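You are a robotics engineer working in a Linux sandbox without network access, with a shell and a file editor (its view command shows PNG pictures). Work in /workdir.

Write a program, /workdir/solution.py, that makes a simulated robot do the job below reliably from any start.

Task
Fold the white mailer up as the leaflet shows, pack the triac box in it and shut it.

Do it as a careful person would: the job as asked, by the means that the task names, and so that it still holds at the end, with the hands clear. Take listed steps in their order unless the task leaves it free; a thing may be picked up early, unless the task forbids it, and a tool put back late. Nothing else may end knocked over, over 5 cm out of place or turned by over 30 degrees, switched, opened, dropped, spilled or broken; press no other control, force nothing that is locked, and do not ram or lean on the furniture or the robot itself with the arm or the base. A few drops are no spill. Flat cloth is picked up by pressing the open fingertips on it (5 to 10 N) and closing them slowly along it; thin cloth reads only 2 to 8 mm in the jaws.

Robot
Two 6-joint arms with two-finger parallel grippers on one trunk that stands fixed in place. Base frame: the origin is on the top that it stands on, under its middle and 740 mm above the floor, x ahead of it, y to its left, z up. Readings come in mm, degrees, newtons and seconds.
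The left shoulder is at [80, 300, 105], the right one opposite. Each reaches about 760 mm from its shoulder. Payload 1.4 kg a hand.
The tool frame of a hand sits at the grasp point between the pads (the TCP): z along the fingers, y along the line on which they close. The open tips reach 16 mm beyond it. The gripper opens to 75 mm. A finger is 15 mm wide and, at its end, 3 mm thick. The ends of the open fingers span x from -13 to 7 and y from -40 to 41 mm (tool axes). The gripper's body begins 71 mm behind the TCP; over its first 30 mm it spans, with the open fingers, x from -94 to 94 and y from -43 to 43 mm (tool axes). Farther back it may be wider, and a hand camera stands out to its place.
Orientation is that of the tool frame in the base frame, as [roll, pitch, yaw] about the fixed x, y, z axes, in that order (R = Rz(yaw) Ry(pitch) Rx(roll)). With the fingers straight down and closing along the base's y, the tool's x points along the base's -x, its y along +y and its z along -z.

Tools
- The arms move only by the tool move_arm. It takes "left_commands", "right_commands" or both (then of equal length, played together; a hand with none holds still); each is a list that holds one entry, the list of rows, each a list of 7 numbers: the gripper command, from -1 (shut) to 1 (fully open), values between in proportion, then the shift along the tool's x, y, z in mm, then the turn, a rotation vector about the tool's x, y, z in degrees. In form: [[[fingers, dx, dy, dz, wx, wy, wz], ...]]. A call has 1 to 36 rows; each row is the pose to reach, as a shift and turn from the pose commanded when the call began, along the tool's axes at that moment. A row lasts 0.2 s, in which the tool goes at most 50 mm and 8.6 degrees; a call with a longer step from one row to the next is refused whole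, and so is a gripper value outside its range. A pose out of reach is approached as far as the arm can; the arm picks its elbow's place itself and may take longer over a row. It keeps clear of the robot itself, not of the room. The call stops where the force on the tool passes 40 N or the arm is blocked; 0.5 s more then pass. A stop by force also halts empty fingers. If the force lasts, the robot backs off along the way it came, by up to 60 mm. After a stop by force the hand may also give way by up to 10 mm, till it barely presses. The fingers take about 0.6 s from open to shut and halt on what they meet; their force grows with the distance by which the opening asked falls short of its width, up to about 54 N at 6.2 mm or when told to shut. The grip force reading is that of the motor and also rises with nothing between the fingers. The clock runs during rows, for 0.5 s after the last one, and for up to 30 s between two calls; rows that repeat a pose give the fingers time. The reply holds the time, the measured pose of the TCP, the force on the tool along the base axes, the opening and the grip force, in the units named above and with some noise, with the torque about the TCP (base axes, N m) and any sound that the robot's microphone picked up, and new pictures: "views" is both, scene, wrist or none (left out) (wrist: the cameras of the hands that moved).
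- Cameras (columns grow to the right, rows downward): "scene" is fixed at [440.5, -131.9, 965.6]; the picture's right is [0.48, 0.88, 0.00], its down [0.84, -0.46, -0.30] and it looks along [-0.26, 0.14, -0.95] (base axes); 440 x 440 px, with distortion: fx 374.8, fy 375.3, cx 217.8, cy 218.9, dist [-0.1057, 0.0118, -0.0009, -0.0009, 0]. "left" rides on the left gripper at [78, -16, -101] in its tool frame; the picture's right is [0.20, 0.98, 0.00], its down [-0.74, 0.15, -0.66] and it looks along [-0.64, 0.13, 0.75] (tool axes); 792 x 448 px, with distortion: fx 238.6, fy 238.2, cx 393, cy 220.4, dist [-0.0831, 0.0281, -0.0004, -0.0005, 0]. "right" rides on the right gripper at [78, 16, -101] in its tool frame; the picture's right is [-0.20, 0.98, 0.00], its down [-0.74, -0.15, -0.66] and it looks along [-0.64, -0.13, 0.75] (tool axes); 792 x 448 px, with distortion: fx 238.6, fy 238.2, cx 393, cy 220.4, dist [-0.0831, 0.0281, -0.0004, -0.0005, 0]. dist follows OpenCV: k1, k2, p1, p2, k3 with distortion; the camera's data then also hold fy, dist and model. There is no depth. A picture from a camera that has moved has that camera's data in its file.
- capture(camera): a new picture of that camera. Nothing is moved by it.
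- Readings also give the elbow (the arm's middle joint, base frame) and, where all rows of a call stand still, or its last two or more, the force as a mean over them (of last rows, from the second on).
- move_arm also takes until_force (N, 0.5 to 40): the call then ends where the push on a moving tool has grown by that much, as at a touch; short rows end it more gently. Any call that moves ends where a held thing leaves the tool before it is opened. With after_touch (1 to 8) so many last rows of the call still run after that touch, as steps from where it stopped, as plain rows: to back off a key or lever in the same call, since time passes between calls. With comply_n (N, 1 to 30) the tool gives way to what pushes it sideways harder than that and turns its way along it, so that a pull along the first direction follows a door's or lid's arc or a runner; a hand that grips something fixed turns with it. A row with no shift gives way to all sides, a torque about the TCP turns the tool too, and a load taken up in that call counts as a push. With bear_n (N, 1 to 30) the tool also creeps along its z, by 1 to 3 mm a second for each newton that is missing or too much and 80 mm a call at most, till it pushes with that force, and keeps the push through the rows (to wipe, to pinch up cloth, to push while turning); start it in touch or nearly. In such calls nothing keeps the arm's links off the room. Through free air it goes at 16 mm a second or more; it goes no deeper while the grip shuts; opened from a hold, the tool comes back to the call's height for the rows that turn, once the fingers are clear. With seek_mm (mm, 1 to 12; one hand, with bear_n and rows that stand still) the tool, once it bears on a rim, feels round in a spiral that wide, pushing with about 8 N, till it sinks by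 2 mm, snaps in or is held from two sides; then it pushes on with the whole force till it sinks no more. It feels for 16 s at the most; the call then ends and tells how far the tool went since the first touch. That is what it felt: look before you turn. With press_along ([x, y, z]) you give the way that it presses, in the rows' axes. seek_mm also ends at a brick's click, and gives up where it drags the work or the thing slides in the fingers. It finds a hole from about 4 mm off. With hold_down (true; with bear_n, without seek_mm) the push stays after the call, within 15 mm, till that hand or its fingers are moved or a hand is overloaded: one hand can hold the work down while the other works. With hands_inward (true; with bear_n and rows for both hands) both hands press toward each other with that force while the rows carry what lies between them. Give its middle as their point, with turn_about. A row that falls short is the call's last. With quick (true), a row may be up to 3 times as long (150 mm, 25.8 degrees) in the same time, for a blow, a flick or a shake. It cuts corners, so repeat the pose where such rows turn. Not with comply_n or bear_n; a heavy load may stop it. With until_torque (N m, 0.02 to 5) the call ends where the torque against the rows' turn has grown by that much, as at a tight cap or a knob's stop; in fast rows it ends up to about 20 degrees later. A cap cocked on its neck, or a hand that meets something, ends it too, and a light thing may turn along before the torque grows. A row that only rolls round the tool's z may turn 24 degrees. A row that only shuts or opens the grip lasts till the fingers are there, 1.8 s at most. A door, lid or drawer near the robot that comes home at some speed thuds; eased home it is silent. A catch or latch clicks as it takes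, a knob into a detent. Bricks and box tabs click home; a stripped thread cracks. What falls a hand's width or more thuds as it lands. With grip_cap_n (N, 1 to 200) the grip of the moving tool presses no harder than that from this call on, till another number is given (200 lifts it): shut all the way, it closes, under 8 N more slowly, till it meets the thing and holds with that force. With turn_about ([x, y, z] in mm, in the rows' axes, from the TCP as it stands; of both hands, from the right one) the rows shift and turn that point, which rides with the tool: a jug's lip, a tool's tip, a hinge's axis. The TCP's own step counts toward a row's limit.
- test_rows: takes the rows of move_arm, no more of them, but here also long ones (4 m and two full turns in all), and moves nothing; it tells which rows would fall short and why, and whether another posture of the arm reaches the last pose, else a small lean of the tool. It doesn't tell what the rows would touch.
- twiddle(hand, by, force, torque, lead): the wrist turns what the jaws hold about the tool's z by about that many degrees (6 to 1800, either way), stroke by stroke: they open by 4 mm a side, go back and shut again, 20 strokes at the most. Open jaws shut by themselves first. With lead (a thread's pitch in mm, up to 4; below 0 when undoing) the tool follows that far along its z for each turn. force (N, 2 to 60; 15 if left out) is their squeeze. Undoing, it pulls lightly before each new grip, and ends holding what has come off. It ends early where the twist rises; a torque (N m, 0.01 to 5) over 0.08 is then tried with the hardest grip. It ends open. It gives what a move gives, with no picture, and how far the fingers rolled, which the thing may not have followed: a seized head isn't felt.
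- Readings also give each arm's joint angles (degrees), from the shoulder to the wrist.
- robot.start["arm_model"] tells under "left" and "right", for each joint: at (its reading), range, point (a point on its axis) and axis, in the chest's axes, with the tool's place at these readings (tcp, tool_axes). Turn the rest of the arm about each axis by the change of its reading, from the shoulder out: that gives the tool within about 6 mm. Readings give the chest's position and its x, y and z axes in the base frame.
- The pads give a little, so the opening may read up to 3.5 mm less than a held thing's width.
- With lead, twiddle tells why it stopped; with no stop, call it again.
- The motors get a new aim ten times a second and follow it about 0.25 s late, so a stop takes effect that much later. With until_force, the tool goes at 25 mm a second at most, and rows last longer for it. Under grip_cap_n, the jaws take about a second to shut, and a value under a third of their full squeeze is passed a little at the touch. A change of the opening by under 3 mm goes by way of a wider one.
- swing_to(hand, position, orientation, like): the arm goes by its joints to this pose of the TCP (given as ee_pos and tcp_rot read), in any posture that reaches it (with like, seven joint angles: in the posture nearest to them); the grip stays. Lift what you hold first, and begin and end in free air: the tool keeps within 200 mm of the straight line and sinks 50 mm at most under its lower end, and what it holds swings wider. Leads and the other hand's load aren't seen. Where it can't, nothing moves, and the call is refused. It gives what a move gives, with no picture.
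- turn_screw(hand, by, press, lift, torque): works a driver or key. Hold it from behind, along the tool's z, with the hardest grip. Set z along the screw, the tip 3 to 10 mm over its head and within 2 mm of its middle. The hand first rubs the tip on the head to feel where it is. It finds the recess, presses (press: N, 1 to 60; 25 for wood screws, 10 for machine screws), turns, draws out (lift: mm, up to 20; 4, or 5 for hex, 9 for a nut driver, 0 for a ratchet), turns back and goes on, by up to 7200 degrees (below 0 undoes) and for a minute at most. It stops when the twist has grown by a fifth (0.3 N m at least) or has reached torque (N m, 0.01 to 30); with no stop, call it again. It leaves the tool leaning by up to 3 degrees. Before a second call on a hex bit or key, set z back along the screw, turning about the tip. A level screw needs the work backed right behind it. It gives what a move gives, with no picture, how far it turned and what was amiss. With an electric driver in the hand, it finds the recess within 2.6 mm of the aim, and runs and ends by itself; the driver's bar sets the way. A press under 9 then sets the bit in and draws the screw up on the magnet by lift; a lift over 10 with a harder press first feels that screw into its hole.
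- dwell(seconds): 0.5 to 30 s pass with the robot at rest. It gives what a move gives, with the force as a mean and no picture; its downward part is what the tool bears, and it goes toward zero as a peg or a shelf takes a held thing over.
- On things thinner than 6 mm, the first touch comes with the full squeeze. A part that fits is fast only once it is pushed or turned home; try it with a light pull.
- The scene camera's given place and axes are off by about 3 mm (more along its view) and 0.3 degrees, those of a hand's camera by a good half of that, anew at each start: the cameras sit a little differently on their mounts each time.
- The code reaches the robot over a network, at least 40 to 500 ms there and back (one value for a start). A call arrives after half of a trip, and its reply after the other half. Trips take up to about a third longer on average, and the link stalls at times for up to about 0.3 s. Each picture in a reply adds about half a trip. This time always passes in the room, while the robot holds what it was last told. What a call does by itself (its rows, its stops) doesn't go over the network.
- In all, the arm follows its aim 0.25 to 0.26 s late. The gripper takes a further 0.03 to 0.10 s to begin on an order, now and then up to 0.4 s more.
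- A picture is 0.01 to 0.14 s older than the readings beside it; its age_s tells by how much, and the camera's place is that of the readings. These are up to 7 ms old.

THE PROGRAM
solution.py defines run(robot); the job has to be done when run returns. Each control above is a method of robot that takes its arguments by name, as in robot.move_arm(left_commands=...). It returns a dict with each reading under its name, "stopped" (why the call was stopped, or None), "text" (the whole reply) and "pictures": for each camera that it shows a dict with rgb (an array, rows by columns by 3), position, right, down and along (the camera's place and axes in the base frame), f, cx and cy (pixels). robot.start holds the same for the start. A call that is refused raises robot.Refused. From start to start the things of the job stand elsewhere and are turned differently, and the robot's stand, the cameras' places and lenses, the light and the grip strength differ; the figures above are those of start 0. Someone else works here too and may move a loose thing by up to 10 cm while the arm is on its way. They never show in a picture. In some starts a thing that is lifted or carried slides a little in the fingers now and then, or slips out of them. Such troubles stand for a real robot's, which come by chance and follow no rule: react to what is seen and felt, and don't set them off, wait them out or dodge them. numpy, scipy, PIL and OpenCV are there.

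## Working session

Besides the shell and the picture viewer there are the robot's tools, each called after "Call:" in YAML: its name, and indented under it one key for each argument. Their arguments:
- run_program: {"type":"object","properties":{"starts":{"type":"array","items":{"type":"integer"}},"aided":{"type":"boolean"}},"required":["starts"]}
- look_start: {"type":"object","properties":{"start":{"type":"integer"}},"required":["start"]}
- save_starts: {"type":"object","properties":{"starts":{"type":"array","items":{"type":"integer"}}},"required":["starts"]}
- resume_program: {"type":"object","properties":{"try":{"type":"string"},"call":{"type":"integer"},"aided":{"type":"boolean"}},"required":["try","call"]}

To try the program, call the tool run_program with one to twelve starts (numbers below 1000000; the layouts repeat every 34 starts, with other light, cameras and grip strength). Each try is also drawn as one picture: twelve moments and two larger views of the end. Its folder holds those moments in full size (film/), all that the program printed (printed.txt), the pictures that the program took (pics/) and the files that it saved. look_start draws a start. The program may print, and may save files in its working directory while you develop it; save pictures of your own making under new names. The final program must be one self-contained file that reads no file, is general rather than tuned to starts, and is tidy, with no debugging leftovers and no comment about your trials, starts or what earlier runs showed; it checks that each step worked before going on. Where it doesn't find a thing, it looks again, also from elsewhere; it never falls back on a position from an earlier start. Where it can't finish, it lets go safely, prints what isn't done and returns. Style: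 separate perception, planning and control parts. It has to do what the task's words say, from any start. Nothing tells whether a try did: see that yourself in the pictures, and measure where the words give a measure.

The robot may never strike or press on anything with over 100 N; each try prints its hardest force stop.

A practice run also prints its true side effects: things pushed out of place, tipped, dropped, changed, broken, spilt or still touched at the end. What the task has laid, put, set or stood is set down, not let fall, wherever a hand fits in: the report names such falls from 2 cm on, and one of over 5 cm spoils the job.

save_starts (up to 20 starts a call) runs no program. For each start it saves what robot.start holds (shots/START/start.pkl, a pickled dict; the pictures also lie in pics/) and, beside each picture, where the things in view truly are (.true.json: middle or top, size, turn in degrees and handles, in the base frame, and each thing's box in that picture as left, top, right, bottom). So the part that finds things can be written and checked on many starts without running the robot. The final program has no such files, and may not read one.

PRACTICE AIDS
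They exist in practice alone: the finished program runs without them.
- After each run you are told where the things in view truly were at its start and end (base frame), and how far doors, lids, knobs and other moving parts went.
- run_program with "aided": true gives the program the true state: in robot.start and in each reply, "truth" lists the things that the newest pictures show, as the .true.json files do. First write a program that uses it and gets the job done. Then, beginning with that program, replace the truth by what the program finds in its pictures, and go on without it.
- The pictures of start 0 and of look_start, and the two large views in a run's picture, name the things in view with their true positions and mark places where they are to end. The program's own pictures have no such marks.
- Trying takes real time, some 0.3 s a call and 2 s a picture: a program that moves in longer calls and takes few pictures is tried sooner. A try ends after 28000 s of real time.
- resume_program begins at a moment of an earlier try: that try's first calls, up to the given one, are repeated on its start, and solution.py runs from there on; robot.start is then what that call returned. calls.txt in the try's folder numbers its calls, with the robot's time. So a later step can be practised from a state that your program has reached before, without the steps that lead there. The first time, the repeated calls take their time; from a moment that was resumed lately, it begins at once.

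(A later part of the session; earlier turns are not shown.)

```bash
cd /workdir && cat src/p3_planning.py
```

```text
# ======================================================================================
# Planning: where the hands go. Keys lie in the mailer's frame and are written for the
# right hand; the left hand takes their mirror image.
# ======================================================================================

Key = namedtuple("Key", "turn place force width tip", defaults=((0, 0, 0), None, TIP))
Target = namedtuple("Target", "tool force width tip", defaults=((0, 0, 0), None, TIP))

DOWN = np.diag([1.0, -1, -1])
WALL_GRIP = np.array([40, -52.5, 26])


def along(out, forward=0):
    """Fingers down and closing along y, camera outward; the body leans out and to the front by so much."""
    return turned(forward * X) @ turned(out * Y) @ DOWN


def across(out, forward=0):
    """Fingers down and closing along x, camera to the front; the body leans out and to the front by so much."""
    return turned(out * Y) @ turned(forward * X) @ turned(-90 * Z) @ DOWN


def moved(key, shift, **changes):
    return key._replace(place=np.add(key.place, shift), **changes)


def target_of(key, frame, side=RIGHT):
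    mirror, swap = np.diag([side, 1, 1]), np.diag([1, side, 1])
    turn, tip = mirror @ key.turn @ swap, swap @ key.tip
    tool = frame @ pose(turn, mirror @ key.place - turn @ tip)
    return Target(tool, frame[:3, :3] @ mirror @ key.force, key.width, tip)


def panel_point(name, angles, point):
    """Where a point of the flat pattern's right half is, and which way the inside of its panel faces."""
    frame = panel_poses(angles, RIGHT_HALF)[name]
    return apply(frame, point), frame[:3, 2]


# ---- Free space -----------------------------------------------------------------------

SIDEWAYS = 435    # the arms keep this near the robot's middle, except to fetch a thing
ROUND_THINGS = 165  # the room that is left round a thing


def rest_target(side):
    return target_of(Key(turned(180 * Z) @ along(10), (340, -290 * side, 130), width=FULLY_OPEN), np.eye(4))


def room_for(side, joints, sideways=SIDEWAYS):
    """The least room of a posture: in mm to the post, the arms and the room, a joint's degree counting 4."""
    arm = posture(side, joints)
    hand = outer_points(side, arm)
    room = [4 * np.min([joints - JOINT_LOW, JOINT_HIGH - joints]), 4 * (joints[2] - 20), hand[:, 0].min() + 90,
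            sideways - abs(arm.points[2, 1]) - 50, sideways - np.abs(hand[:, 1]).max(), 230 - (side * hand[:, 1]).max()]
    forearm = np.linspace(arm.points[2], arm.points[4], 8)
    for points, girth, obstacles in ((hand, 0, [*POST, *arm_links(arm)[:2]]), (forearm, 40, POST)):
        for start, end, radius in obstacles:
            span = np.subtract(end, start)
            share = np.clip((points - start) @ span / (span @ span), 0, 1)
            room.append(np.linalg.norm(points - start - np.outer(share, span), axis=1).min() - radius - girth)
    return min(room)


@lru_cache
def finger_points(width):
    return np.concatenate([filled(part) for part in hand_parts(RIGHT, width)[0][:-2]])


def room_at_foot(side, target):
    points = apply(target.tool, finger_points(target.width or TRIAC_SIZE[1])) * (1, -side, 1)
    return 2 * np.linalg.norm(points - np.clip(points, *BASE_ZONE), axis=1).min()


def room_along(side, targets, sideways=SIDEWAYS):
    return min(min(room_for(side, joints_for(side, target.tool), sideways), room_at_foot(side, target))
               for target in targets)


def arm_obstacles(side, joints):
    arm = posture(side, joints)
    wrist = pose(np.c_[arm.axes[3], np.cross(arm.axes[4], arm.axes[3]), arm.axes[4]], (arm.points[4] + arm.motor) / 2)
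    return [Obstacle(arm.tool, *box) for box in HAND_BOXES] + [Obstacle(wrist, (-32, -32, -50), (32, 32, 50))]


def clearance(side, joints, obstacles):
    points, gaps = outer_points(side, posture(side, joints)), []
    for frame, low, high in obstacles:
        local = apply(invert(frame), points)
        gaps.append(np.linalg.norm(local - np.clip(local, low, high), axis=1).min())
    return min(gaps)


def glide_risk(side, start, end, obstacles):
    """By how much the way by the joints between two postures has less room than is wanted.

    Where an end has less itself, that will do near it, but the way has to lead away from the things.
    """
    def margins(joints):
        height = outer_points(side, posture(side, joints))[:, 2].min()
        return np.array([clearance(side, joints, obstacles), height, room_for(side, joints, np.inf), room_for(side, joints)])

    length = np.linalg.norm((end - start) * JOINT_LEVERS)
    growth = np.array([0.12 * length, 0, 0, 0])
    at_start, at_end, risk = margins(start) - 5, margins(end) - 5, 0
    for share in sorted(np.linspace(0, 1, int(length / 35) + 3)[1:-1], key=lambda share: abs(share - 0.5)):
        wanted = np.min([(22, 45, 15, 15), at_start + share * growth, at_end + (1 - share) * growth], 0)
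        risk = max(risk, *(wanted - margins(start + share * (end - start))))
        if risk > 15:
            return 50
    return risk


def detour(side, start, end, obstacles):
    """The targets to pass on a glide between two postures, on a free way or else the one with the most room."""
    if not glide_risk(side, start, end, obstacles):
        return []
    backed = [joints_for(side, posture(side, joints).tool @ pose(np.eye(3), -way * Z))
              for joints in (start, end) for way in (40, 90, 150)]
    stops = [joints for joints in backed if room_for(side, joints) > 15]
    stops += [joints for joints in view_postures(side)[0] if clearance(side, joints, obstacles) > 30]
    nodes = np.array([start, end] + stops)
    cost = (((nodes[:, None] - nodes) * JOINT_LEVERS) ** 2).sum(2) + 125 ** 2
    risks = {}

    def risk(*leg):
        if leg not in risks:
            risks[leg] = glide_risk(side, *nodes[list(leg)], obstacles)
            cost[leg] += 1e5 * risks[leg]
        return risks[leg]

    best = np.inf, [0, 1]
    for _ in range(120):
        preceding, way, known = dijkstra(cost, indices=0, return_predecessors=True)[1], [1], len(risks)
        while way[0]:
            way.insert(0, preceding[way[0]])
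        best = min(best, (max(map(risk, way, way[1:])), way), key=lambda choice: choice[0])
        if not best[0] or len(risks) == known:
            break
    way = best[1]
    for node in way[1:-1]:
        if not risk(way[way.index(node) - 1], way[way.index(node) + 1]):
            way.remove(node)
    return [Target(posture(side, nodes[node]).tool) for node in way[1:-1]]


def way_out(side, joints, obstacles):
    """The targets that draw the hand back from what it is near: along its fingers, or else more upward."""
    tool = posture(side, joints).tool
    if clearance(side, joints, obstacles) > 30 and tool[2, 3] > 70:
        return []
    backed = [[Target(pose(tool[:3, :3], tool[:3, 3] + 50 * unit(up * Z - tool[:3, 2])))] for up in (0, 1, 100)]
    return max(backed, key=lambda targets: min(room_along(side, targets), 10))


@lru_cache
def view_postures(side):
    """Postures that hold the hand over the table with its fingers more or less down."""
    found = []
    for joints in np.random.default_rng(0).uniform((-20, -25, 55, 0, 40, -105), (75, 50, 135, 80, 140, 105), (5000, 6)):
        tool = posture(side, joints).tool
        if tool[2, 2] < -0.5 and 110 < tool[2, 3] < 270 and tool[0, 3] < 450:
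            hand = outer_points(side, posture(side, joints))
            if hand[:, 2].min() > 95 and (side * hand[:, 1]).max() < 160 and room_for(side, joints) > 35:
                found.append((joints, tool))
    return [np.array(column) for column in zip(*found)]


def view_targets(side, spots, count, obstacles):
    """Poses from which the hand's camera sees the spots well, as unlike each other as they can be."""
    joints, tools = view_postures(side)
    eyes = tools @ HAND_CAMERA[side]
    x, y, z = np.moveaxis((spots - eyes[:, None, :3, 3]) @ eyes[:, :3, :3], -1, 0)
    shown = (np.abs(x) < 1.35 * z) & (y > -0.75 * z) & (y < np.where(np.abs(x) < 0.6 * z, -0.1, 0.4) * z)
    worth = shown * np.minimum(1, 220 / np.linalg.norm((x, y, z), axis=0))
    weights, novelty = np.ones(len(spots)), np.ones(len(joints))
    for _ in range(count):
        merit = worth @ weights * (1 + novelty)
        best = next(i for i in np.argsort(-merit) if clearance(side, joints[i], obstacles) > 50)
        weights *= 1 - 0.6 * shown[best]
        novelty = np.minimum(novelty, np.linalg.norm(joints - joints[best], axis=1) / 110)
        yield Target(tools[best], width=0)


def table_spots(xs, ys):
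    return block(np.linspace(*xs, 5), np.linspace(*ys, 6), (0,))


# ---- Sliding the flat blank by a fingertip in one of its slots ------------------------

class Drag:
    """One way of dragging the blank from its place toward a goal."""
    PLAY = 11  # the fingertip turns so far in the slot before the blank follows

    def __init__(self, side, slot, facing, finger, start, goal, edge, room):
        self.side, self.start, self.goal, self.edge = side, start, goal, edge
        self.slot, self.outward = slot * SLOT * X, slot * X
        self.turn = turned(7 * finger * facing * Y) @ turned(90 * facing * Z) @ DOWN
        self.tip = np.array([-0.5, finger * (FULLY_OPEN / 2 + 1.2), TIP[2]])
        self.share = 0
        for share in np.linspace(0, 1, 11):
            if room_along(side, [self.target(share, 1, twist=self.twist(share)), self.target(share, 30)]) < room:
                break
            self.share = share

    def place(self, share):
        change = np.subtract(self.goal, self.start)
        return self.start + np.r_[change[:2] * min(1, 2 * share), wrapped(change[2]) * share]

    def twist(self, share):
        return np.sign(wrapped(self.goal[2] - self.start[2])) * min(self.PLAY, 100 * share)

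    def target(self, share, height, shift=0, force=(0, 0, 0), twist=0):
        key = Key(turned(twist * Z) @ self.turn, self.slot + shift * self.outward + height * Z, force, FULLY_OPEN, self.tip)
        return target_of(key, on_table(*self.place(share)))

    def backed(self, share):
        """Whether the table lies under the slot; else a finger that presses down gets wedged in it."""
        return apply(on_table(*self.place(share)), self.slot)[0] < self.edge - 15

    def hover(self):
        return self.target(0, 32)

    def enter(self):
        press, height = (3, 2) if self.backed(0) else (0.6, 1)
        return [self.target(0, 8, -2), self.target(0, height + 1, -2, -press * Z),
                *(self.target(0, height, shift, press * (0.8 * self.outward - Z)) for shift in (0, 2, 4))]

    def way(self):
        targets = []
        for share in np.linspace(0, self.share, 25)[1:]:
            step = self.target(share, 1).tool[:3, 3] - self.target(share - 0.01, 1).tool[:3, 3]
            pull = 2 * step / (np.linalg.norm(step) + 0.1) - (0.3 + 2.2 * self.backed(share)) * Z
            targets.append(self.target(share, 1, twist=self.twist(share))._replace(force=pull))
        return targets + [self.target(self.share, 1, force=-2 * self.backed(self.share) * Z)]

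    def merit(self):
        room = room_along(self.side, [self.target(share, 1) for share in (0, self.share / 2, self.share)])
        return 1000 * self.share + min(80, room) + 30 * self.backed(0) + 30 * self.backed(self.share)


def best_drag(start, goal, edge):
    """The drag that gets farthest with room to spare; None if there is none."""
    for room in (24, 18, 10):
        best = max((Drag(side, slot, facing, finger, start, goal, edge, room)
                    for side in SIDES for slot in SIDES for facing in SIDES for finger in SIDES), key=Drag.merit)
        if best.share:
            return best
    return None


# ---- The triac box --------------------------------------------------------------------

Grasp = namedtuple("Grasp", "lean offset opening")  # offset: how far along the box from its middle


def triac_key(grasp, place, force=(0, 0, 0), width=None):
    return Key(along(grasp.lean), place + grasp.offset * X, force, width)


def triac_target(place, grasp, lift, width=None):
    """The hand round the triac box at a place (x, y, yaw), lifted by so much."""
    return target_of(triac_key(grasp, (9 + lift) * Z, width=width), on_table(*place))


def triac_way(side, places, grasp):
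    """Low over the table from place to place, in arcs round the arm's base."""
    base = np.array([60, -300 * side])
    polar = []
    for x, y, yaw in places:
        bearing = np.degrees(np.arctan2(y - base[1], x - base[0]))
        polar.append((np.linalg.norm((x, y) - base), bearing, wrapped(yaw - bearing - 180)))
    way = np.concatenate([np.linspace(start, end, 6) for start, end in zip(polar, polar[1:])])
    return [triac_target((*(base + radius * np.array(cos_sin(bearing))), roll + bearing + 180), grasp, 9)
            for radius, bearing, roll in way]


def triac_plan(side, place, routes, leans):
    """The grasp and the places to pass, with the most room for picking the triac box up and carrying it."""
    sideways = max(SIDEWAYS, abs(place[1]) + ROUND_THINGS)

    def merit(choice):
        grasp, places = choice
        ways = [triac_target(places[0], grasp, lift, grasp.opening) for lift in (75, 0)], triac_way(side, places, grasp)
        return sum(min(room_along(side, way, sideways), 30) for way in ways) - abs(grasp.lean) / 3 - abs(grasp.offset) / 5

    grips = [(0, FULLY_OPEN)]
    if room_at_foot(side, triac_target(place, Grasp(0, 0, 0), 0, FULLY_OPEN)) < 60:
        grips += [(offset, 65) for offset in (-32, -20, 20, 32)]
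    return max(((Grasp(lean, *grip), [(place[0], place[1], place[2] + flip), *route])
                for flip in (0, 180) for lean in leans for grip in grips for route in routes), key=merit)


# ---- Carrying the mailer by its front wall ---------------------------------------------

def work_place(edge, worker):
    """Where the mailer lies, its lid away from the robot, for this hand to work on its side."""
    return np.array([min(255, edge - 36), 43 * worker - 13, 270])


def carry_way(side, lean, start, end):
    return [target_of(Key(along(lean), WALL_GRIP + lift * Z), blend(start, end, share), side)
            for share, lift in [(share, 8) for share in np.linspace(0, 1, 12)] + [(1, 0)]]


def best_carrier(start, end, preferred):
    """The hand and its lean with the most room for carrying the mailer from one frame to another."""
    def merit(choice):
        return min(room_along(choice[0], carry_way(*choice, start, end)), 25) + 10 * (choice[0] == preferred)

    return max(((side, lean) for side in SIDES for lean in (30, 15)), key=merit)


# ---- The long walls; these keys lie in a frame whose x points at the wall -------------

LongWall = namedtuple("LongWall", "name side y radius leans press_lean press")
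BACK_WALL = LongWall("back", RIGHT, 0, 38, (62, 56, 37), 30, 17)
FRONT_WALL = LongWall("front", LEFT, 70, 39, (55, 55, 55), 55, 15.5)


def wall_key(wall, angle, force=0, outward_force=0, inset=0):
    """The shut fingertips on the outside of a long wall that stands at this angle."""
    cos, sin = cos_sin(angle)
    outward, inward = np.array([cos, 0, sin]), np.array([-sin, 0, cos])
    place = (HALF_WIDTH, wall.y, CARD / 2) + (wall.radius - inset) * outward - 3.5 * inward
    return Key(across(np.interp(angle, (48, 85, 135), wall.leans)), place, force * inward + outward_force * outward, 0)


def wall_press_key(wall, angle, force):
    """Pressing down on the wall at a slant at which neither the fingers slip on it nor the mailer on the table."""
    cos, sin = cos_sin((180 - angle) / 2)
    lean = wall.press_lean if angle > 140 else wall.leans[-1]
    return wall_key(wall, angle)._replace(turn=across(lean), force=force * np.array([-sin, 0, -cos]))


def wall_contact(tip):
    """The angle of the long wall that the fingertips lean on, and their distance from its hinge."""
    x, z = tip[0] - HALF_WIDTH, tip[2] - CARD / 2
    return np.degrees(np.arctan2(z, x) + 2.5 / np.hypot(x, z)), np.hypot(x, z)


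def lid_lever_key(angle, force):
    """Under the wing that overhangs the table, which levers lid and back wall up."""
    cos, sin = cos_sin(angle)
    return Key(across(57), (HALF_WIDTH + 118 * cos, 98, 118 * sin), force * np.array([-sin, 0, cos]), 0)


# ---- Ears, side walls, wings and flap -------------------------------------------------

STAND_BY = Key(along(25), (140, -20, 120))
OVER_THE_BOX = Key(along(18, 18), (45, -25, 90))
ON_THE_TRIAC = np.array([17, -4, CARD + TRIAC_SIZE[2] + 2])
OVER_THE_WALL = Key(across(38, 5), (84.5, -14, 58), width=0, tip=(0, -2.3, TIP[2]))


def ear_key(name, angles, angle, force=0, radius=40, gap=3):
    """The shut fingertips on the outside of an ear."""
    at_back = name == "back ear"
    place, inward = panel_point(name, {**angles, name: angle}, (EAR_HINGE + radius, 74 if at_back else -74, -gap))
    if at_back:
        turn = along(42, 28) if angle > 40 else along(50, 12 * (angle > 0))
    else:
        turn = along(np.interp(angle, (0, 60), (28, 45)))
    return Key(turn, place, force * inward, 0)


def inner_wall_point(outer, top, inner, gap):
    return panel_point("inner wall", {"outer wall": outer, "wall top": top, "inner wall": inner}, (174, -7, -gap))


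def side_lift_key(outer, top=8, width=0, gap=1.5):
    """A fingertip behind the inner wall raises the side; at the end the jaws open to straddle it."""
    place, inward = inner_wall_point(outer, top, 8, gap)
    turn = turned(15 * (outer < 70) * Z) @ across(54, np.interp(outer, (16, 40, 62, 85, 91), (0, 5, 12, 20, 28)))
    return Key(turn, place, min(2.5, outer / 20) * inward * (gap < 2), width, (0, width / 2 + 1.2, TIP[2]))


def side_hook_key(outer):
    """The lower finger behind an outer wall whose inner wall is already curled over, and lies in the open jaws."""
    place, _ = panel_point("outer wall", {"outer wall": outer}, (HALF_LENGTH + 27, -7, -3))
    return Key(across(24, 36), place, width=70, tip=(0, -35, TIP[2]))


def roll_over_keys():
    """One finger comes to lie on the outer wall while the other rolls the inner wall down into the box."""
    keys = []
    for top, inner, lean, force, outside in ((52, 10, 50, 3, 95.5), (74, 10, 40, 3, 92.5), (96, 10, 30, 3, 90.5),
                                             (96, 27, 16, 3, 90.5), (96, 43, 3, 2, 90.5), (96, 57, -8, 1, 90.5)):
        place, inward = inner_wall_point(91, top, inner, 0)
        (cos, sin), reach = cos_sin(lean), outside - place[0]
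        width = reach / cos if lean > 0 else reach * cos - (50 - place[2]) * sin
        keys.append(Key(across(lean, 36), place, force * inward, width, (0, width / 2, TIP[2])))
    return keys


def pinch_key(lean, x, z, press=0, width=0):
    """The jaws astride the doubled side wall."""
    return Key(across(lean, 36), (x, -7, z), -press * Z, width)


def wing_key(angles, angle, force=0, width=50, gap=0, radius=28):
    """The front finger pushes the wing round; the other stays behind the lid, so that they can pinch both."""
    yaw = np.interp(angle, (30, 90), (22, 0))
    gap += 1.2 + 9 * np.tan(np.radians(max(0, yaw + 10 - angle)))
    pushed = np.interp(angle, (0, 10, 50, 100), (0, 1, 1, 0)) * (force > 0)
    angles = {"wing": angle, "lid": angles["lid"] + 3 * pushed, "back": angles["back"] + (91 - angles["back"]) * pushed}
    place, inward = panel_point("wing", angles, (WING_HINGE + radius, LID_HINGE + 38, -gap))
    return Key(turned(-yaw * Z) @ along(65), place, force * inward, width, (-7, width / 2 + 1.2, TIP[2]))


def flap_key(angles, angle, top, width=None, back_off=0):
    """The jaws on the tuck flap; the lid leans back as the flap is rolled over to its top angle."""
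    lid = np.interp(angle, (30, top), (angles["lid"], -20))
    place, _ = panel_point("flap", {**angles, "flap": angle, "lid": lid}, (49, FLAP_HINGE + 25, CARD / 2))
    turn = along(48, angle + lid + angles["back"] - 90)
    return Key(turn, place - back_off * turn[:, 2], np.interp(angle, (62, 82), (0, 3)) * Y, width)


# ---- Shutting the lid -----------------------------------------------------------------

TUCK_WAY = ((10, 76), (18, 86), (26, 96), (34, 106), (41, 113), (47, 116),
            (52, 117), (57, 117), (63, 116), (68, 114), (73, 110))  # angles of lid and flap
TUCK_WIDTH, TUCK_X, TUCK_LEVER = 35, -25, 26
BACK_SLACK, BACK_STOP = 83, 91.5  # the back wall has play between these angles once the sides are locked
LID_AXIS = np.array([0, 50.3, 49.6])


def tuck_key(angles, flap_moment=0, lid_moment=0, gap=0, trim=(0, 0)):
    """The front finger on the flap, bending it under while it brings the lid down; moments in N mm."""
    place, inward = panel_point("flap", angles, (TUCK_X, FLAP_HINGE + TUCK_LEVER, -gap))
    _, shutting = panel_point("lid", angles, (0, 0, 0))
    depth, push = FLAP_HINGE - LID_HINGE, flap_moment / TUCK_LEVER
    rest = lid_moment - push * (depth * cos_sin(angles["flap"])[0] + TUCK_LEVER)
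    radial = unit((place - LID_AXIS) * (0, 1, 1))
    force = push * inward + (rest / 85 * shutting if rest > 0 else rest / depth * np.cross(inward, X))
    force += trim[1] * np.cross(X, radial) - trim[0] * radial
    return Key(along(40, max(angles["lid"] - 33, -5)), place, force, TUCK_WIDTH, (5, TUCK_WIDTH / 2, TIP[2]))


def about_lid_axis(point):
    """Distance from the lid's hinge, and the angle forward of the vertical."""
    _, y, z = np.subtract(point, LID_AXIS)
    return np.array([np.hypot(y, z), np.degrees(np.arctan2(-y, z))])


def lid_key(lid, forward, width, force):
    """The rear finger on top of the lid."""
    place, shutting = panel_point("lid", {"back": BACK_STOP, "lid": lid}, (TUCK_X, LID_HINGE + 78, 0))
    return Key(along(40, forward), place, force * shutting, width, (5, -width / 2, TIP[2]))
```

```bash
cd /workdir && cat src/p2_perception.py
```

```text
# ======================================================================================
# Perception: outlines in the pictures, and a Kalman filter over the mailer and the arms
# ======================================================================================

SCENE = 0
CAMERA = {**HAND, SCENE: "scene"}

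Edges = namedtuple("Edges", "panel points pixels normals rim free weight scale")
Fit = namedtuple("Fit", "matched share on_table doubtful")
Match = namedtuple("Match", "score x y yaw")


def sample(image, pixels):
    """The image's values at an array of (column, row) places."""
    values = cv2.remap(image, pixels.reshape(len(pixels), -1, 2).astype(np.float32), None, cv2.INTER_LINEAR,
                       borderMode=cv2.BORDER_REPLICATE)
    return values.reshape(pixels.shape[:-1] + image.shape[2:])


def first_hit(poses, eye, points, skip=None):
    """The share of the way from the eye to each point at which card is first met."""
    nearest = np.full(len(points), np.inf)
    for number, (name, p) in enumerate(PANELS.items()):
        local = invert(poses[name])
        start = apply(local, eye)
        ray = apply(local, points) - start
        share = (CARD * (start[2] > CARD / 2) - start[2]) / (ray[:, 2] + 1e-9)
        spot = start[:2] + share[:, None] * ray[:, :2]
        hit = (share > 0) & (share < nearest) & ((spot > p.outline.min(0)) & (spot < p.outline.max(0))).all(1)
        if skip is not None:
            hit &= skip != number
        if hit.any():
            hit[hit] = inside(p.outline, spot[hit])
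            nearest[hit] = share[hit]
    return nearest


class View:
    """One picture with its lens, its colours told apart and what the robot hides of it."""

    def __init__(self, camera, picture):
        self.camera, self.picture = camera, picture
        axes = Rotation.from_matrix(np.c_[picture["right"], picture["down"], picture["along"]]).as_matrix()
        self.told_pose = pose(axes, picture["position"])
        self.joints = self.mount = None
        colours = cv2.GaussianBlur(np.log(picture["rgb"].astype(np.float32) + 12), (0, 0), 0.7)
        self.shade, self.tint = colours[..., 0], colours[..., 2] - colours[..., 0]
        self.blue = self.layers = None
        self.table_end = np.inf
        self.hidden = np.zeros(self.tint.shape, np.uint8)

    def bluest_tint(self):
        tints = self.tint[::4, ::4]
        return np.median(tints[tints > np.percentile(tints, 97) - 0.1])

    def mark_table(self, table_tint):
        self.blue = np.clip((self.tint - table_tint + 0.43) / 0.3, 0, 1).astype(np.float32)
        self.layers = np.dstack([self.shade, self.tint, self.blue])

    def project(self, eye, points):
        local = (points - eye[:3, 3]) @ eye[:3, :3]
        x, y = np.moveaxis(np.clip(local[..., :2] / np.maximum(local[..., 2:], 1e-3), -2.3, 2.3), -1, 0)
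        lens = self.picture
        k1, k2, p1, p2, k3 = lens.get("dist", np.zeros(5))
        r2 = x * x + y * y
        radial = 1 + r2 * (k1 + r2 * (k2 + r2 * k3))
        column = lens["f"] * (x * radial + 2 * p1 * x * y + p2 * (r2 + 2 * x * x)) + lens["cx"]
        row = lens.get("fy", lens["f"]) * (y * radial + 2 * p2 * x * y + p1 * (r2 + 2 * y * y)) + lens["cy"]
        return np.stack([column, row], -1)

    def hide(self, eye, parts):
        """Leave out of the picture what these convex parts cover."""
        covered = np.zeros_like(self.hidden)
        for corners in parts:
            points = filled(corners)
            points = points[(points - eye[:3, 3]) @ eye[:3, 2] > 15]
            if len(points) > 2:
                cv2.fillConvexPoly(covered, cv2.convexHull(self.project(eye, points).astype(np.int32)), 1)
        self.hidden |= cv2.dilate(covered, np.ones((7, 7), np.uint8))

    def shows(self, eye, points, pixels):
        height, width = self.hidden.shape
        seen = ((pixels > 4) & (pixels < (width - 5, height - 5))).all(-1) & ((points - eye[:3, 3]) @ eye[:3, 2] > 25)
        seen[seen] = self.hidden[pixels[seen][:, 1].astype(int), pixels[seen][:, 0].astype(int)] == 0
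        return seen

    def outline(self, eye, angles, wanted):
        """The edges of the wanted panels that should show, with the eye given in the mailer's frame."""
        poses = panel_poses(angles)
        number, spot, along, outward, cut = (column[wanted[RIM[0]]] for column in RIM)
        frames = np.array(list(poses.values()))[number]
        spot, along, outward = (np.einsum("nij,nj->ni", frames[:, :3, :3], v) for v in (spot, along, outward))
        centre, face = eye[:3, 3], frames[:, :3, 2]
        facing = np.sign(((centre - frames[:, :3, 3]) * face).sum(1) - CARD / 2)[:, None]
        points = frames[:, :3, 3] + spot + face * CARD * (facing > 0)
        pixels = self.project(eye, points)
        tangents = self.project(eye, points + along) - pixels
        scale = np.linalg.norm(tangents, axis=1) + 1e-9
        normals = tangents[:, ::-1] * (1, -1) / scale[:, None]
        spread = ((self.project(eye, points + outward) - pixels) * normals).sum(1)
        normals *= np.sign(spread)[:, None]
        rim = ((self.project(eye, points - CARD * facing * face) - pixels) * normals).sum(1)
        i = np.flatnonzero(self.shows(eye, points, pixels) & (np.abs(spread) > 0.08 * scale))
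        distance = np.linalg.norm(points[i] - centre, axis=1)
        seen = first_hit(poses, centre, points[i] - 1.5 * outward[i], number[i]) > 1 - 1 / distance
        aside = np.cross(along[i], points[i] - centre)
        aside *= (np.sign((aside * outward[i]).sum(1)) / np.linalg.norm(aside, axis=1))[:, None]
        behind = first_hit(poses, centre, points[i] + aside * (2 + distance[:, None] / 100), number[i])
        free = (behind - 1) * distance > np.where(cut[i], 25, 1e9)
        keep = seen & (free | (cut[i] & (rim[i] > 0.8)))
        i = i[keep]
        return Edges(number[i], points[i], pixels[i], normals[i], np.maximum(rim[i], 0) * cut[i], free[keep],
                     np.minimum(scale[i], 1), self.picture["f"] / distance[keep])

    def across(self, edges, offsets):
        """Shade, tint and blue at these offsets along each edge's normal."""
        pixels = edges.pixels[:, None] + offsets[..., None] * edges.normals[:, None]
        return np.moveaxis(sample(self.layers, pixels), -1, 0)

    def edge_likeness(self, edges, offsets):
        """How much the picture looks like each edge at these offsets from it, from 0 to about 1.5."""
        def saturated(slope):
            return np.maximum(slope, 0) / (1 + np.abs(slope))

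        offsets = offsets + np.zeros((len(edges.rim), 1))
        rim = edges.rim[:, None]
        into_rim = (self.across(edges, offsets - 1) - self.across(edges, offsets + 1))[0]
        shade, tint, blue = self.across(edges, offsets + rim + 1) - self.across(edges, offsets + rim - 1)
        silhouette = saturated(blue / 0.35) + 0.6 * saturated(np.hypot(shade, 2.5 * tint) / 0.12)
        return silhouette * edges.free[:, None] + 0.8 * saturated(into_rim / 0.2) * (rim > 0.8)

    def ground(self, eye, xs, ys):
        """The table's plane from above: 1 where something hides the table, -1 where it shows, 0 if unseen."""
        points = np.stack([*np.meshgrid(xs, ys), np.zeros((len(ys), len(xs)))], -1)
        pixels = self.project(eye, points)
        seen = self.shows(eye, points, pixels) & (xs < self.table_end)
        return (seen * (1 - 2 * sample(self.blue, pixels))).astype(np.float32)


def match_shape(view, eye, solids, guess, reach, yaws, cell, band):
    """Where on the table near the guess a thing made of these convex solids best explains the picture."""
    centre = eye[:3, 3] - (*guess, 0)

    def shadow(solid, yaw):
        points = solid @ turned(yaw * Z).T
        stretch = centre[2] / np.maximum(centre[2] - points[:, 2:], centre[2] / 3)
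        return (centre + (points - centre) * stretch)[:, :2]

    shapes = [[shadow(solid, yaw) for solid in solids] for yaw in yaws]
    half = int((max(np.abs(np.concatenate(shape)).max() for shape in shapes) + band) / cell) + 2
    steps = int(reach / cell)
    grid = cell * np.arange(-half - steps, half + steps + 1)
    ground = view.ground(eye, guess[0] + grid, guess[1] + grid)
    disc = cv2.getStructuringElement(cv2.MORPH_ELLIPSE, (2 * round(band / cell) + 1,) * 2)
    best = Match(-1, *guess, 0)
    for yaw, shape in zip(yaws, shapes):
        body = np.zeros((2 * half + 1,) * 2, np.float32)
        for corners in shape:
            cv2.fillConvexPoly(body, cv2.convexHull((16 * (corners / cell + half)).astype(np.int32)), 1, shift=4)
        inner, outer = body - 0.8 * cv2.erode(body, disc), cv2.dilate(body, disc) - body
        covered, clear = (cv2.matchTemplate(ground, area / abs(area.sum()), cv2.TM_CCORR) for area in (inner, -outer))
        _, score, _, spot = cv2.minMaxLoc((covered + clear) / 4 + np.minimum(covered, clear) / 2)
        best = max(best, Match(score, *(guess + cell * (np.array(spot) - steps)), yaw))
    return best


def match_triac(view, eye, guess, reach):
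    """The triac box lying on the table near the guess; its lid is clear, and its outermost pixels are lost."""
    length, width, height = np.subtract(TRIAC_SIZE, (0, 0, 8))
    lost = 0.7 * np.linalg.norm(eye[:3, 3] - (*guess, 0)) / view.picture["f"]
    solids = [block((lost - length / 2, length / 2 - lost), (lost - width / 2, width / 2 - lost), (0, height))]
    found = match_shape(view, eye, solids, guess, reach, np.arange(0, 180, 10), 4, 12)
    found = match_shape(view, eye, solids, found[1:3], 30, np.arange(0, 180, 6), 3, 9)
    return match_shape(view, eye, solids, found[1:3], 8, found.yaw + np.arange(-8, 9, 2), 1, 6)


def table_edge(view, eye):
    """How far ahead the table ends, and over how many mm of its length that was seen."""
    cell, band = 2, 8
    xs = np.arange(200, 520, cell)
    ground = view.ground(eye, xs, np.arange(-300, 340, cell))
    sums = np.cumsum(ground, 1) / band
    before, beyond = sums[:, band:-band] - sums[:, :-2 * band], sums[:, 2 * band:] - sums[:, band:-band]
    table_farther = np.cumsum((ground < -0.5)[:, ::-1], 1)[:, ::-1][:, 2 * band:] > band
    votes = (np.clip(np.minimum(-before, beyond), 0, 1) * ~table_farther).sum(0)
    return xs[band + votes.argmax()] + cell / 2, cell * votes.max()


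def likeliest_step(likeness, weights, effect, away, rng):
    """The step that best lays the edges on their likeness profiles, found by the cross-entropy method.

    Steps are in standard deviations: effect gives each edge's shift in pixels for them, and away
    tells how far the estimate already is from the expected one.
    """
    _, strengths, directions = np.linalg.svd(effect * np.sqrt(weights)[:, None], full_matrices=False)
    directions = directions[:max(1, min(12, (strengths > 4).sum()))]
    effect, away = effect @ directions.T, directions @ away
    blurred = np.array([gaussian_filter1d(likeness, 2.0 ** k, mode="constant") * 1.4 ** k for k in range(5)])
    rows, middle = np.arange(len(likeness)), likeness.shape[1] // 2
    mean, cov = np.zeros(len(away)), np.eye(len(away)) * 1.7
    for _ in range(12):
        steps = rng.multivariate_normal(mean, cov, 600)
        blur = np.clip(np.log2(np.sqrt(((effect @ cov) * effect).sum(1)) / 2 + 1e-9), 0, 4).round().astype(int)
        columns = np.clip(steps @ effect.T + middle + 0.5, 0, 2 * middle).astype(int)
        scores = 0.6 * blurred[blur, rows, columns] @ weights - 0.5 * ((steps + away) ** 2).sum(1)
        best = steps[np.argsort(scores)[-60:]]
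        mean, cov = best.mean(0), 0.75 * np.atleast_2d(np.cov(best.T)) + 0.25 * cov
    return mean @ directions


class Tracker:
    """Kalman filter over the mailer's place and folds, and over what the arms and cameras tell wrongly."""

    PLACE, LIFT, FOLDS = np.arange(3), np.arange(3, 6), np.arange(6, 22)
    OFFSET = {LEFT: np.arange(22, 28), RIGHT: np.arange(28, 34)}
    PLAY = {LEFT: np.arange(34, 40), RIGHT: np.arange(40, 46)}
    MOUNT = {LEFT: np.arange(46, 52), RIGHT: np.arange(52, 58), SCENE: np.arange(58, 64)}
    PLAY_SPREAD = np.array([0.25, 0.3, 0.3, 0.6, 0.6, 0.6])
    UNSURE = 10
    ANGLES = np.arange(-25, 115.0)

    def __init__(self):
        self.mean, self.cov = np.zeros(64), np.zeros((64, 64))
        self.rng = np.random.default_rng(1)
        self.table_tint, self.last_joints, self.evidence = {}, {}, {}
        self.reset(self.PLACE, (200, 0, 0), (300, 300, 90))
        self.reset(self.LIFT, 0, 0.05)
        self.reset(self.FOLDS, 0, 0.1)
        self.reset(self.MOUNT[SCENE], 0, (3, 3, 6, 0.3, 0.3, 0.3))
        for side in SIDES:
            self.reset(self.OFFSET[side], 0, (2, 2, 2, 3, 3, 3.5))
            self.reset(self.PLAY[side], 0, self.PLAY_SPREAD)
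            self.reset(self.MOUNT[side], 0, (1.3, 1.3, 1.8, 0.2, 0.2, 0.2))

    # ---- What is known

    def mailer(self, state=None):
        x, y, yaw, z, roll, pitch = (self.mean if state is None else state)[:6]
        return on_table(x, y, yaw) @ pose(turned((roll, pitch, 0)), z * Z)

    def place(self):
        return self.mean[self.PLACE].copy()

    def angles(self, state=None):
        return dict(zip(HINGES, (self.mean if state is None else state)[self.FOLDS]))

    def spreads(self):
        return dict(zip(HINGES, np.sqrt(np.abs(np.diag(self.cov)))[self.FOLDS]))

    def obstacles(self):
        """The panels as boxes; those of the lid also as they stand when the back wall sways."""
        angles, found = self.angles(), []
        for sway in (0, -7, 5) if angles["back"] > 30 else (0,):
            poses = panel_poses({**angles, "back": angles["back"] + sway})
            found += [Obstacle(self.mailer() @ poses[name], (*p.outline.min(0), 0), (*p.outline.max(0), CARD))
                      for name, p in PANELS.items() if not sway or rides_on(name, "lid")]
        return found

    def landmarks(self, name="floor"):
        """The middles of all panels, and the corners of the floor and of the named panel."""
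        solids = self.solids(self.mailer())
        return np.r_[[solid.mean(0) for solid in solids], solids[0], solids[NAMES.index(name)]]

    def solids(self, frame):
        """The corners of all panels, for a mailer that lies at this frame."""
        return [apply(frame @ folded, np.c_[p.outline, np.full(len(p.outline), CARD / 2)])
                for p, folded in zip(PANELS.values(), panel_poses(self.angles()).values())]

    def joint_error(self, side, state=None):
        state = self.mean if state is None else state
        return state[self.OFFSET[side]] + state[self.PLAY[side]]

    def eye(self, view, state=None):
        error = (self.mean if state is None else state)[self.MOUNT[view.camera]]
        frame = view.told_pose
        if view.camera != SCENE:
            frame = posture(view.camera, view.joints + self.joint_error(view.camera, state)).tool @ view.mount
        return frame @ pose(turned(error[3:]), error[:3])

    # ---- What the robot does to it

    def reset(self, indices, mean, spread):
        self.mean[indices] = mean
        self.cov[indices] = self.cov[:, indices] = 0
        self.cov[indices, indices] = np.square(spread)

    def expect_fold(self, name, angle, spread):
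        self.reset(self.FOLDS[[HINGES.index(name)]], angle, spread)
        self.evidence[name] = 0

    def expect_place(self, place, shift, turn):
        """The mailer was brought here, or left here, give or take so much."""
        self.mean[self.PLACE] = place
        self.cov[self.PLACE, self.PLACE] += np.square((shift, shift, turn))

    def loosen(self, shift, turn, fold):
        """The mailer was handled: its place and the folds that are not locked may have changed by about so much."""
        self.expect_place(self.place(), shift, turn)
        variance = self.cov[self.FOLDS, self.FOLDS]
        self.cov[self.FOLDS, self.FOLDS] = np.maximum(variance, np.minimum(variance + fold ** 2, 64)) * (variance > 1e-6)
        self.reset(self.LIFT, 0, (0.5, 0.5, 0.5))

    def follow_arm(self, side, joints):
        """The play in the joints is known only near the posture in which it was seen."""
        kept = np.exp(-np.linalg.norm(joints - self.last_joints.get(side, joints)) / 120)
        play = self.PLAY[side]
        self.mean[play] *= kept
        self.cov[play] *= kept
        self.cov[:, play] *= kept
        self.cov[play, play] += (1 - kept ** 2) * self.PLAY_SPREAD ** 2
        self.last_joints[side] = joints

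    # ---- What the pictures tell

    def view(self, camera, picture, told_tool, joints, widths):
        """Prepare a picture; told_tool is the pose read for the hand that carries the camera."""
        view = View(camera, picture)
        self.table_tint[camera] = self.table_tint.get(camera) or view.bluest_tint()
        view.mark_table(self.table_tint[camera])
        parts = [cylinder(*piece) for piece in POST]
        if camera != SCENE:
            view.joints, view.mount = joints[camera], invert(told_tool) @ view.told_pose
        for side in SIDES:
            arm = posture(side, joints[side] + self.joint_error(side))
            gripper, lens = hand_parts(side, widths[side])
            parts += [apply(arm.tool, part) for part in gripper + lens * (side != camera)]
            parts += [cylinder(*link) for link in arm_links(arm)] + [BASE_PLATE * (1, -side, 1)]
        view.hide(self.eye(view), parts)
        return view

    def outline(self, view, state, wanted):
        return view.outline(invert(self.mailer(state)) @ self.eye(view, state), self.angles(state), wanted)

    def pixel_jacobian(self, view, state, panels, points):
        """How the pixels of points on these panels move with each element of the state."""
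        mailer, eye, poses = self.mailer(state), self.eye(view, state), panel_poses(self.angles(state))
        spin, pivot, slide = np.zeros((3, len(state), 3))
        slide[[0, 1, 3]], spin[[2, 4, 5]], pivot[:6] = (X, Y, Z), (Z, *mailer[:3, :2].T), mailer[:3, 3]
        for index, name in zip(self.FOLDS, HINGES):
            frame = mailer @ poses[name]
            spin[index], pivot[index] = frame[:3, :3] @ PANELS[name].axis, apply(frame, PANELS[name].hinge)
        mount = self.MOUNT[view.camera]
        slide[mount[:3]], spin[mount[3:]], pivot[mount] = -eye[:3, :3].T, -eye[:3, :3].T, eye[:3, 3]
        if view.camera != SCENE:
            arm = posture(view.camera, view.joints + self.joint_error(view.camera, state))
            for joints in (self.OFFSET[view.camera], self.PLAY[view.camera]):
                spin[joints], pivot[joints] = -arm.axes, arm.points
        points = apply(mailer, points)[:, None]
        motion = np.cross(np.radians(spin), points - pivot) + slide
        motion[:, self.FOLDS] *= RIDES[panels][..., None]
        lens = (view.project(eye, points + 0.01 * np.eye(3)) - view.project(eye, points)) / 0.01
        return np.einsum("nsi,nip->nps", motion, lens)

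    def edge_jacobian(self, view, state, edges):
        return np.einsum("np,nps->ns", edges.normals, self.pixel_jacobian(view, state, edges.panel, edges.points))

    def sure_panels(self, given=None):
        """The panels whose folds are all about known, apart from a given one."""
        return ~RIDES[:, [spread > self.UNSURE and name != given for name, spread in self.spreads().items()]].any(1)

    def align(self, view):
        """Lay the outline of the panels whose folds are about known on the picture; changes nothing."""
        root = np.linalg.cholesky(self.cov + 1e-9 * np.eye(len(self.cov)))
        away, wanted = np.zeros(len(root)), self.sure_panels()
        for reach in (60, 30, 4, 3, 2):
            state = self.mean + root @ away
            edges = self.outline(view, state, wanted)
            if len(edges.rim) < 12:
                return self.mean, self.cov, Fit(0, 0, 0, [])
            effect = self.edge_jacobian(view, state, edges) @ root
            if reach > 10:
                likeness = view.edge_likeness(edges, np.arange(-reach, reach + 1.0))
                narrow = 1 if reach > 30 else 0.5
                away += narrow * likeliest_step(likeness, edges.weight, narrow * effect, away / narrow, self.rng)
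                continue
            offsets = np.arange(-reach, reach + 0.1, 0.25)
            likeness = view.edge_likeness(edges, offsets)
            peak = (likeness * np.exp(-0.1 * (offsets / reach) ** 2)).argmax(1)
            strength = likeness.max(1) * (peak > 0) * (peak < len(offsets) - 1)
            target = offsets[peak] + effect @ away
            noise = np.hypot(0.8, 0.5 * edges.scale)
            for _ in range(4):
                misfit = (target - effect @ away) / noise
                weight = edges.weight * np.clip(strength - 0.2, 0, 1) / (1 + (misfit / reach) ** 2) ** 2 / 5 / noise ** 2
                information = effect.T @ (effect * weight[:, None]) + np.eye(len(root))
                away = np.linalg.solve(information, effect.T @ (weight * target))
        matched = edges.weight * ((strength > 0.3) & (np.abs(misfit) < 1.5))
        on_blue = edges.weight @ (view.across(edges, -3 * noise[:, None])[2, :, 0] > 0.7)
        hits, due = np.array([matched, edges.weight]) @ RIDES[edges.panel]
        doubtful = [name for name, poor in zip(HINGES, due - hits > np.maximum(10, 0.45 * due)) if poor]
        fit = Fit(matched.sum(), matched.sum() / edges.weight.sum(), on_blue / edges.weight.sum(), doubtful)
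        return self.mean + root @ away, root @ np.linalg.solve(information, root.T), fit

    def sweep(self, view, state, name, reach):
        """How well the picture bears out each angle of a fold within reach of the expected one."""
        index = self.FOLDS[HINGES.index(name)]
        wanted = RIDES[:, HINGES.index(name)] & self.sure_panels(name)
        state, near = state.copy(), np.arange(-5, 5.0)
        scores = np.zeros((len(self.ANGLES) // len(near), len(near)))
        for score, angle in zip(scores, self.ANGLES[5::len(near)]):
            state[index] = angle
            if abs(angle - self.mean[index]) < reach + 5:
                edges = self.outline(view, state, wanted)
                if len(edges.rim):
                    offsets = np.outer(self.edge_jacobian(view, state, edges)[:, index], near)
                    likeness = np.max([view.edge_likeness(edges, offsets + shift) for shift in (-1.5, 0, 1.5)], 0)
                    score += edges.weight @ (np.minimum(likeness, 0.7) - 0.12 - view.across(edges, offsets - 5)[2])
        return gaussian_filter1d(maximum_filter1d(scores.ravel(), 3), 1)

    def settle(self, name):
        """Take on the angle of an unsure fold once the evidence for it stands out; tells whether it does."""
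        off = (self.ANGLES - self.angles()[name]) / self.spreads()[name]
        merit = np.where(np.abs(off) < 4, self.evidence[name] - 0.4 * off ** 2, -np.inf)
        best = self.ANGLES[merit.argmax()]
        if merit.max() - merit[np.abs(self.ANGLES - best) > 11].max() < 3:
            return False
        self.expect_fold(name, best, 4)
        return True

    def relocate(self, view):
        """Look for the mailer's shape all over the table; tells whether it was found."""
        solids = [solid for solid in self.solids(np.eye(4)) if solid[:, 2].max() < WALL_HEIGHT + 10]
        eye, (x, y, yaw) = self.eye(view), self.place()
        lost = self.cov[0, 0] > 100 ** 2
        yaws = yaw + (np.arange(0, 360, 6) if lost else np.arange(-48, 49, 6))
        found = match_shape(view, eye, solids, (x, y), 400 if lost else 160, yaws, 6, 18)
        found = match_shape(view, eye, solids, found[1:3], 18, found.yaw + np.arange(-6, 7, 1.5), 3, 12)
        if found.score < 0.15:
            return False
        corners = block((-100, 100), (-60, 60), (0,))
        for _ in range(2):
            jacobian = self.pixel_jacobian(view, self.mean, np.zeros(4, int), corners).reshape(8, -1)
            expected, seen = (view.project(eye, apply(frame, corners)) for frame in (self.mailer(), on_table(*found[1:])))
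            inverse = np.linalg.inv(jacobian @ self.cov @ jacobian.T + 5 ** 2 * np.eye(8))
            surprise = (seen - expected).ravel()
            if surprise @ inverse @ surprise < 25 and not lost:
                break
            self.reset(self.PLACE, found[1:], (60, 60, 20))
            lost = False
        gain = self.cov @ jacobian.T @ inverse
        self.mean, self.cov = self.mean + gain @ surprise, self.cov - gain @ jacobian @ self.cov
        return True

    def best_alignment(self, view):
        """Where the picture fits poorly, folds may have changed more than was expected: try other angles."""
        def merit(fit):
            return fit.share - 3 * fit.on_table

        best = self.align(view)
        for name in [None] * int(merit(best[2]) < 0.65) + ["back", "lid"]:
            before = self.mean.copy(), self.cov.copy()
            if name is None:
                self.loosen(3, 2, 8)
            elif name not in best[2].doubtful or not self.rethink(view, best[0], name):
                continue
            other = self.align(view)
            if merit(other[2]) > merit(best[2]) + 0.05 + 0.05 * (name is None) and other[2].matched > best[2].matched:
                best = other
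            else:
                self.mean, self.cov = before
        return best

    def rethink(self, view, state, name):
        """Take on another angle for a fold if the picture is much for it; tells whether it is."""
        angle = self.angles(state)[name]
        scores = np.where(np.abs(self.ANGLES - angle) < 25, self.sweep(view, state, name, 25), 0)
        if scores.max() < np.interp(angle, self.ANGLES, scores) + 5:
            return False
        self.loosen(1, 1, 3)
        self.expect_fold(name, self.ANGLES[scores.argmax()], 3)
        return True

    def update(self, view, search=False):
        """Take a picture in; with search the mailer may be anywhere. Tells whether the mailer was seen."""
        before = self.mean.copy(), self.cov.copy()
        if not search or self.relocate(view):
            mean, cov, fit = self.best_alignment(view)
            self.fit = fit
            if fit.matched > 20 and fit.share > 0.4 and fit.on_table < 0.1:
                for name in HINGES:
                    if self.spreads()[name] > self.UNSURE and self.sure_panels(name)[NAMES.index(name)]:
                        self.evidence[name] = self.evidence[name] + self.sweep(view, mean, name, 4 * self.spreads()[name])
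                        if self.settle(name):
                            mean, cov, fit = self.align(view)
                self.mean, self.cov = mean, cov
                return True
        self.mean, self.cov = before
        return False
```

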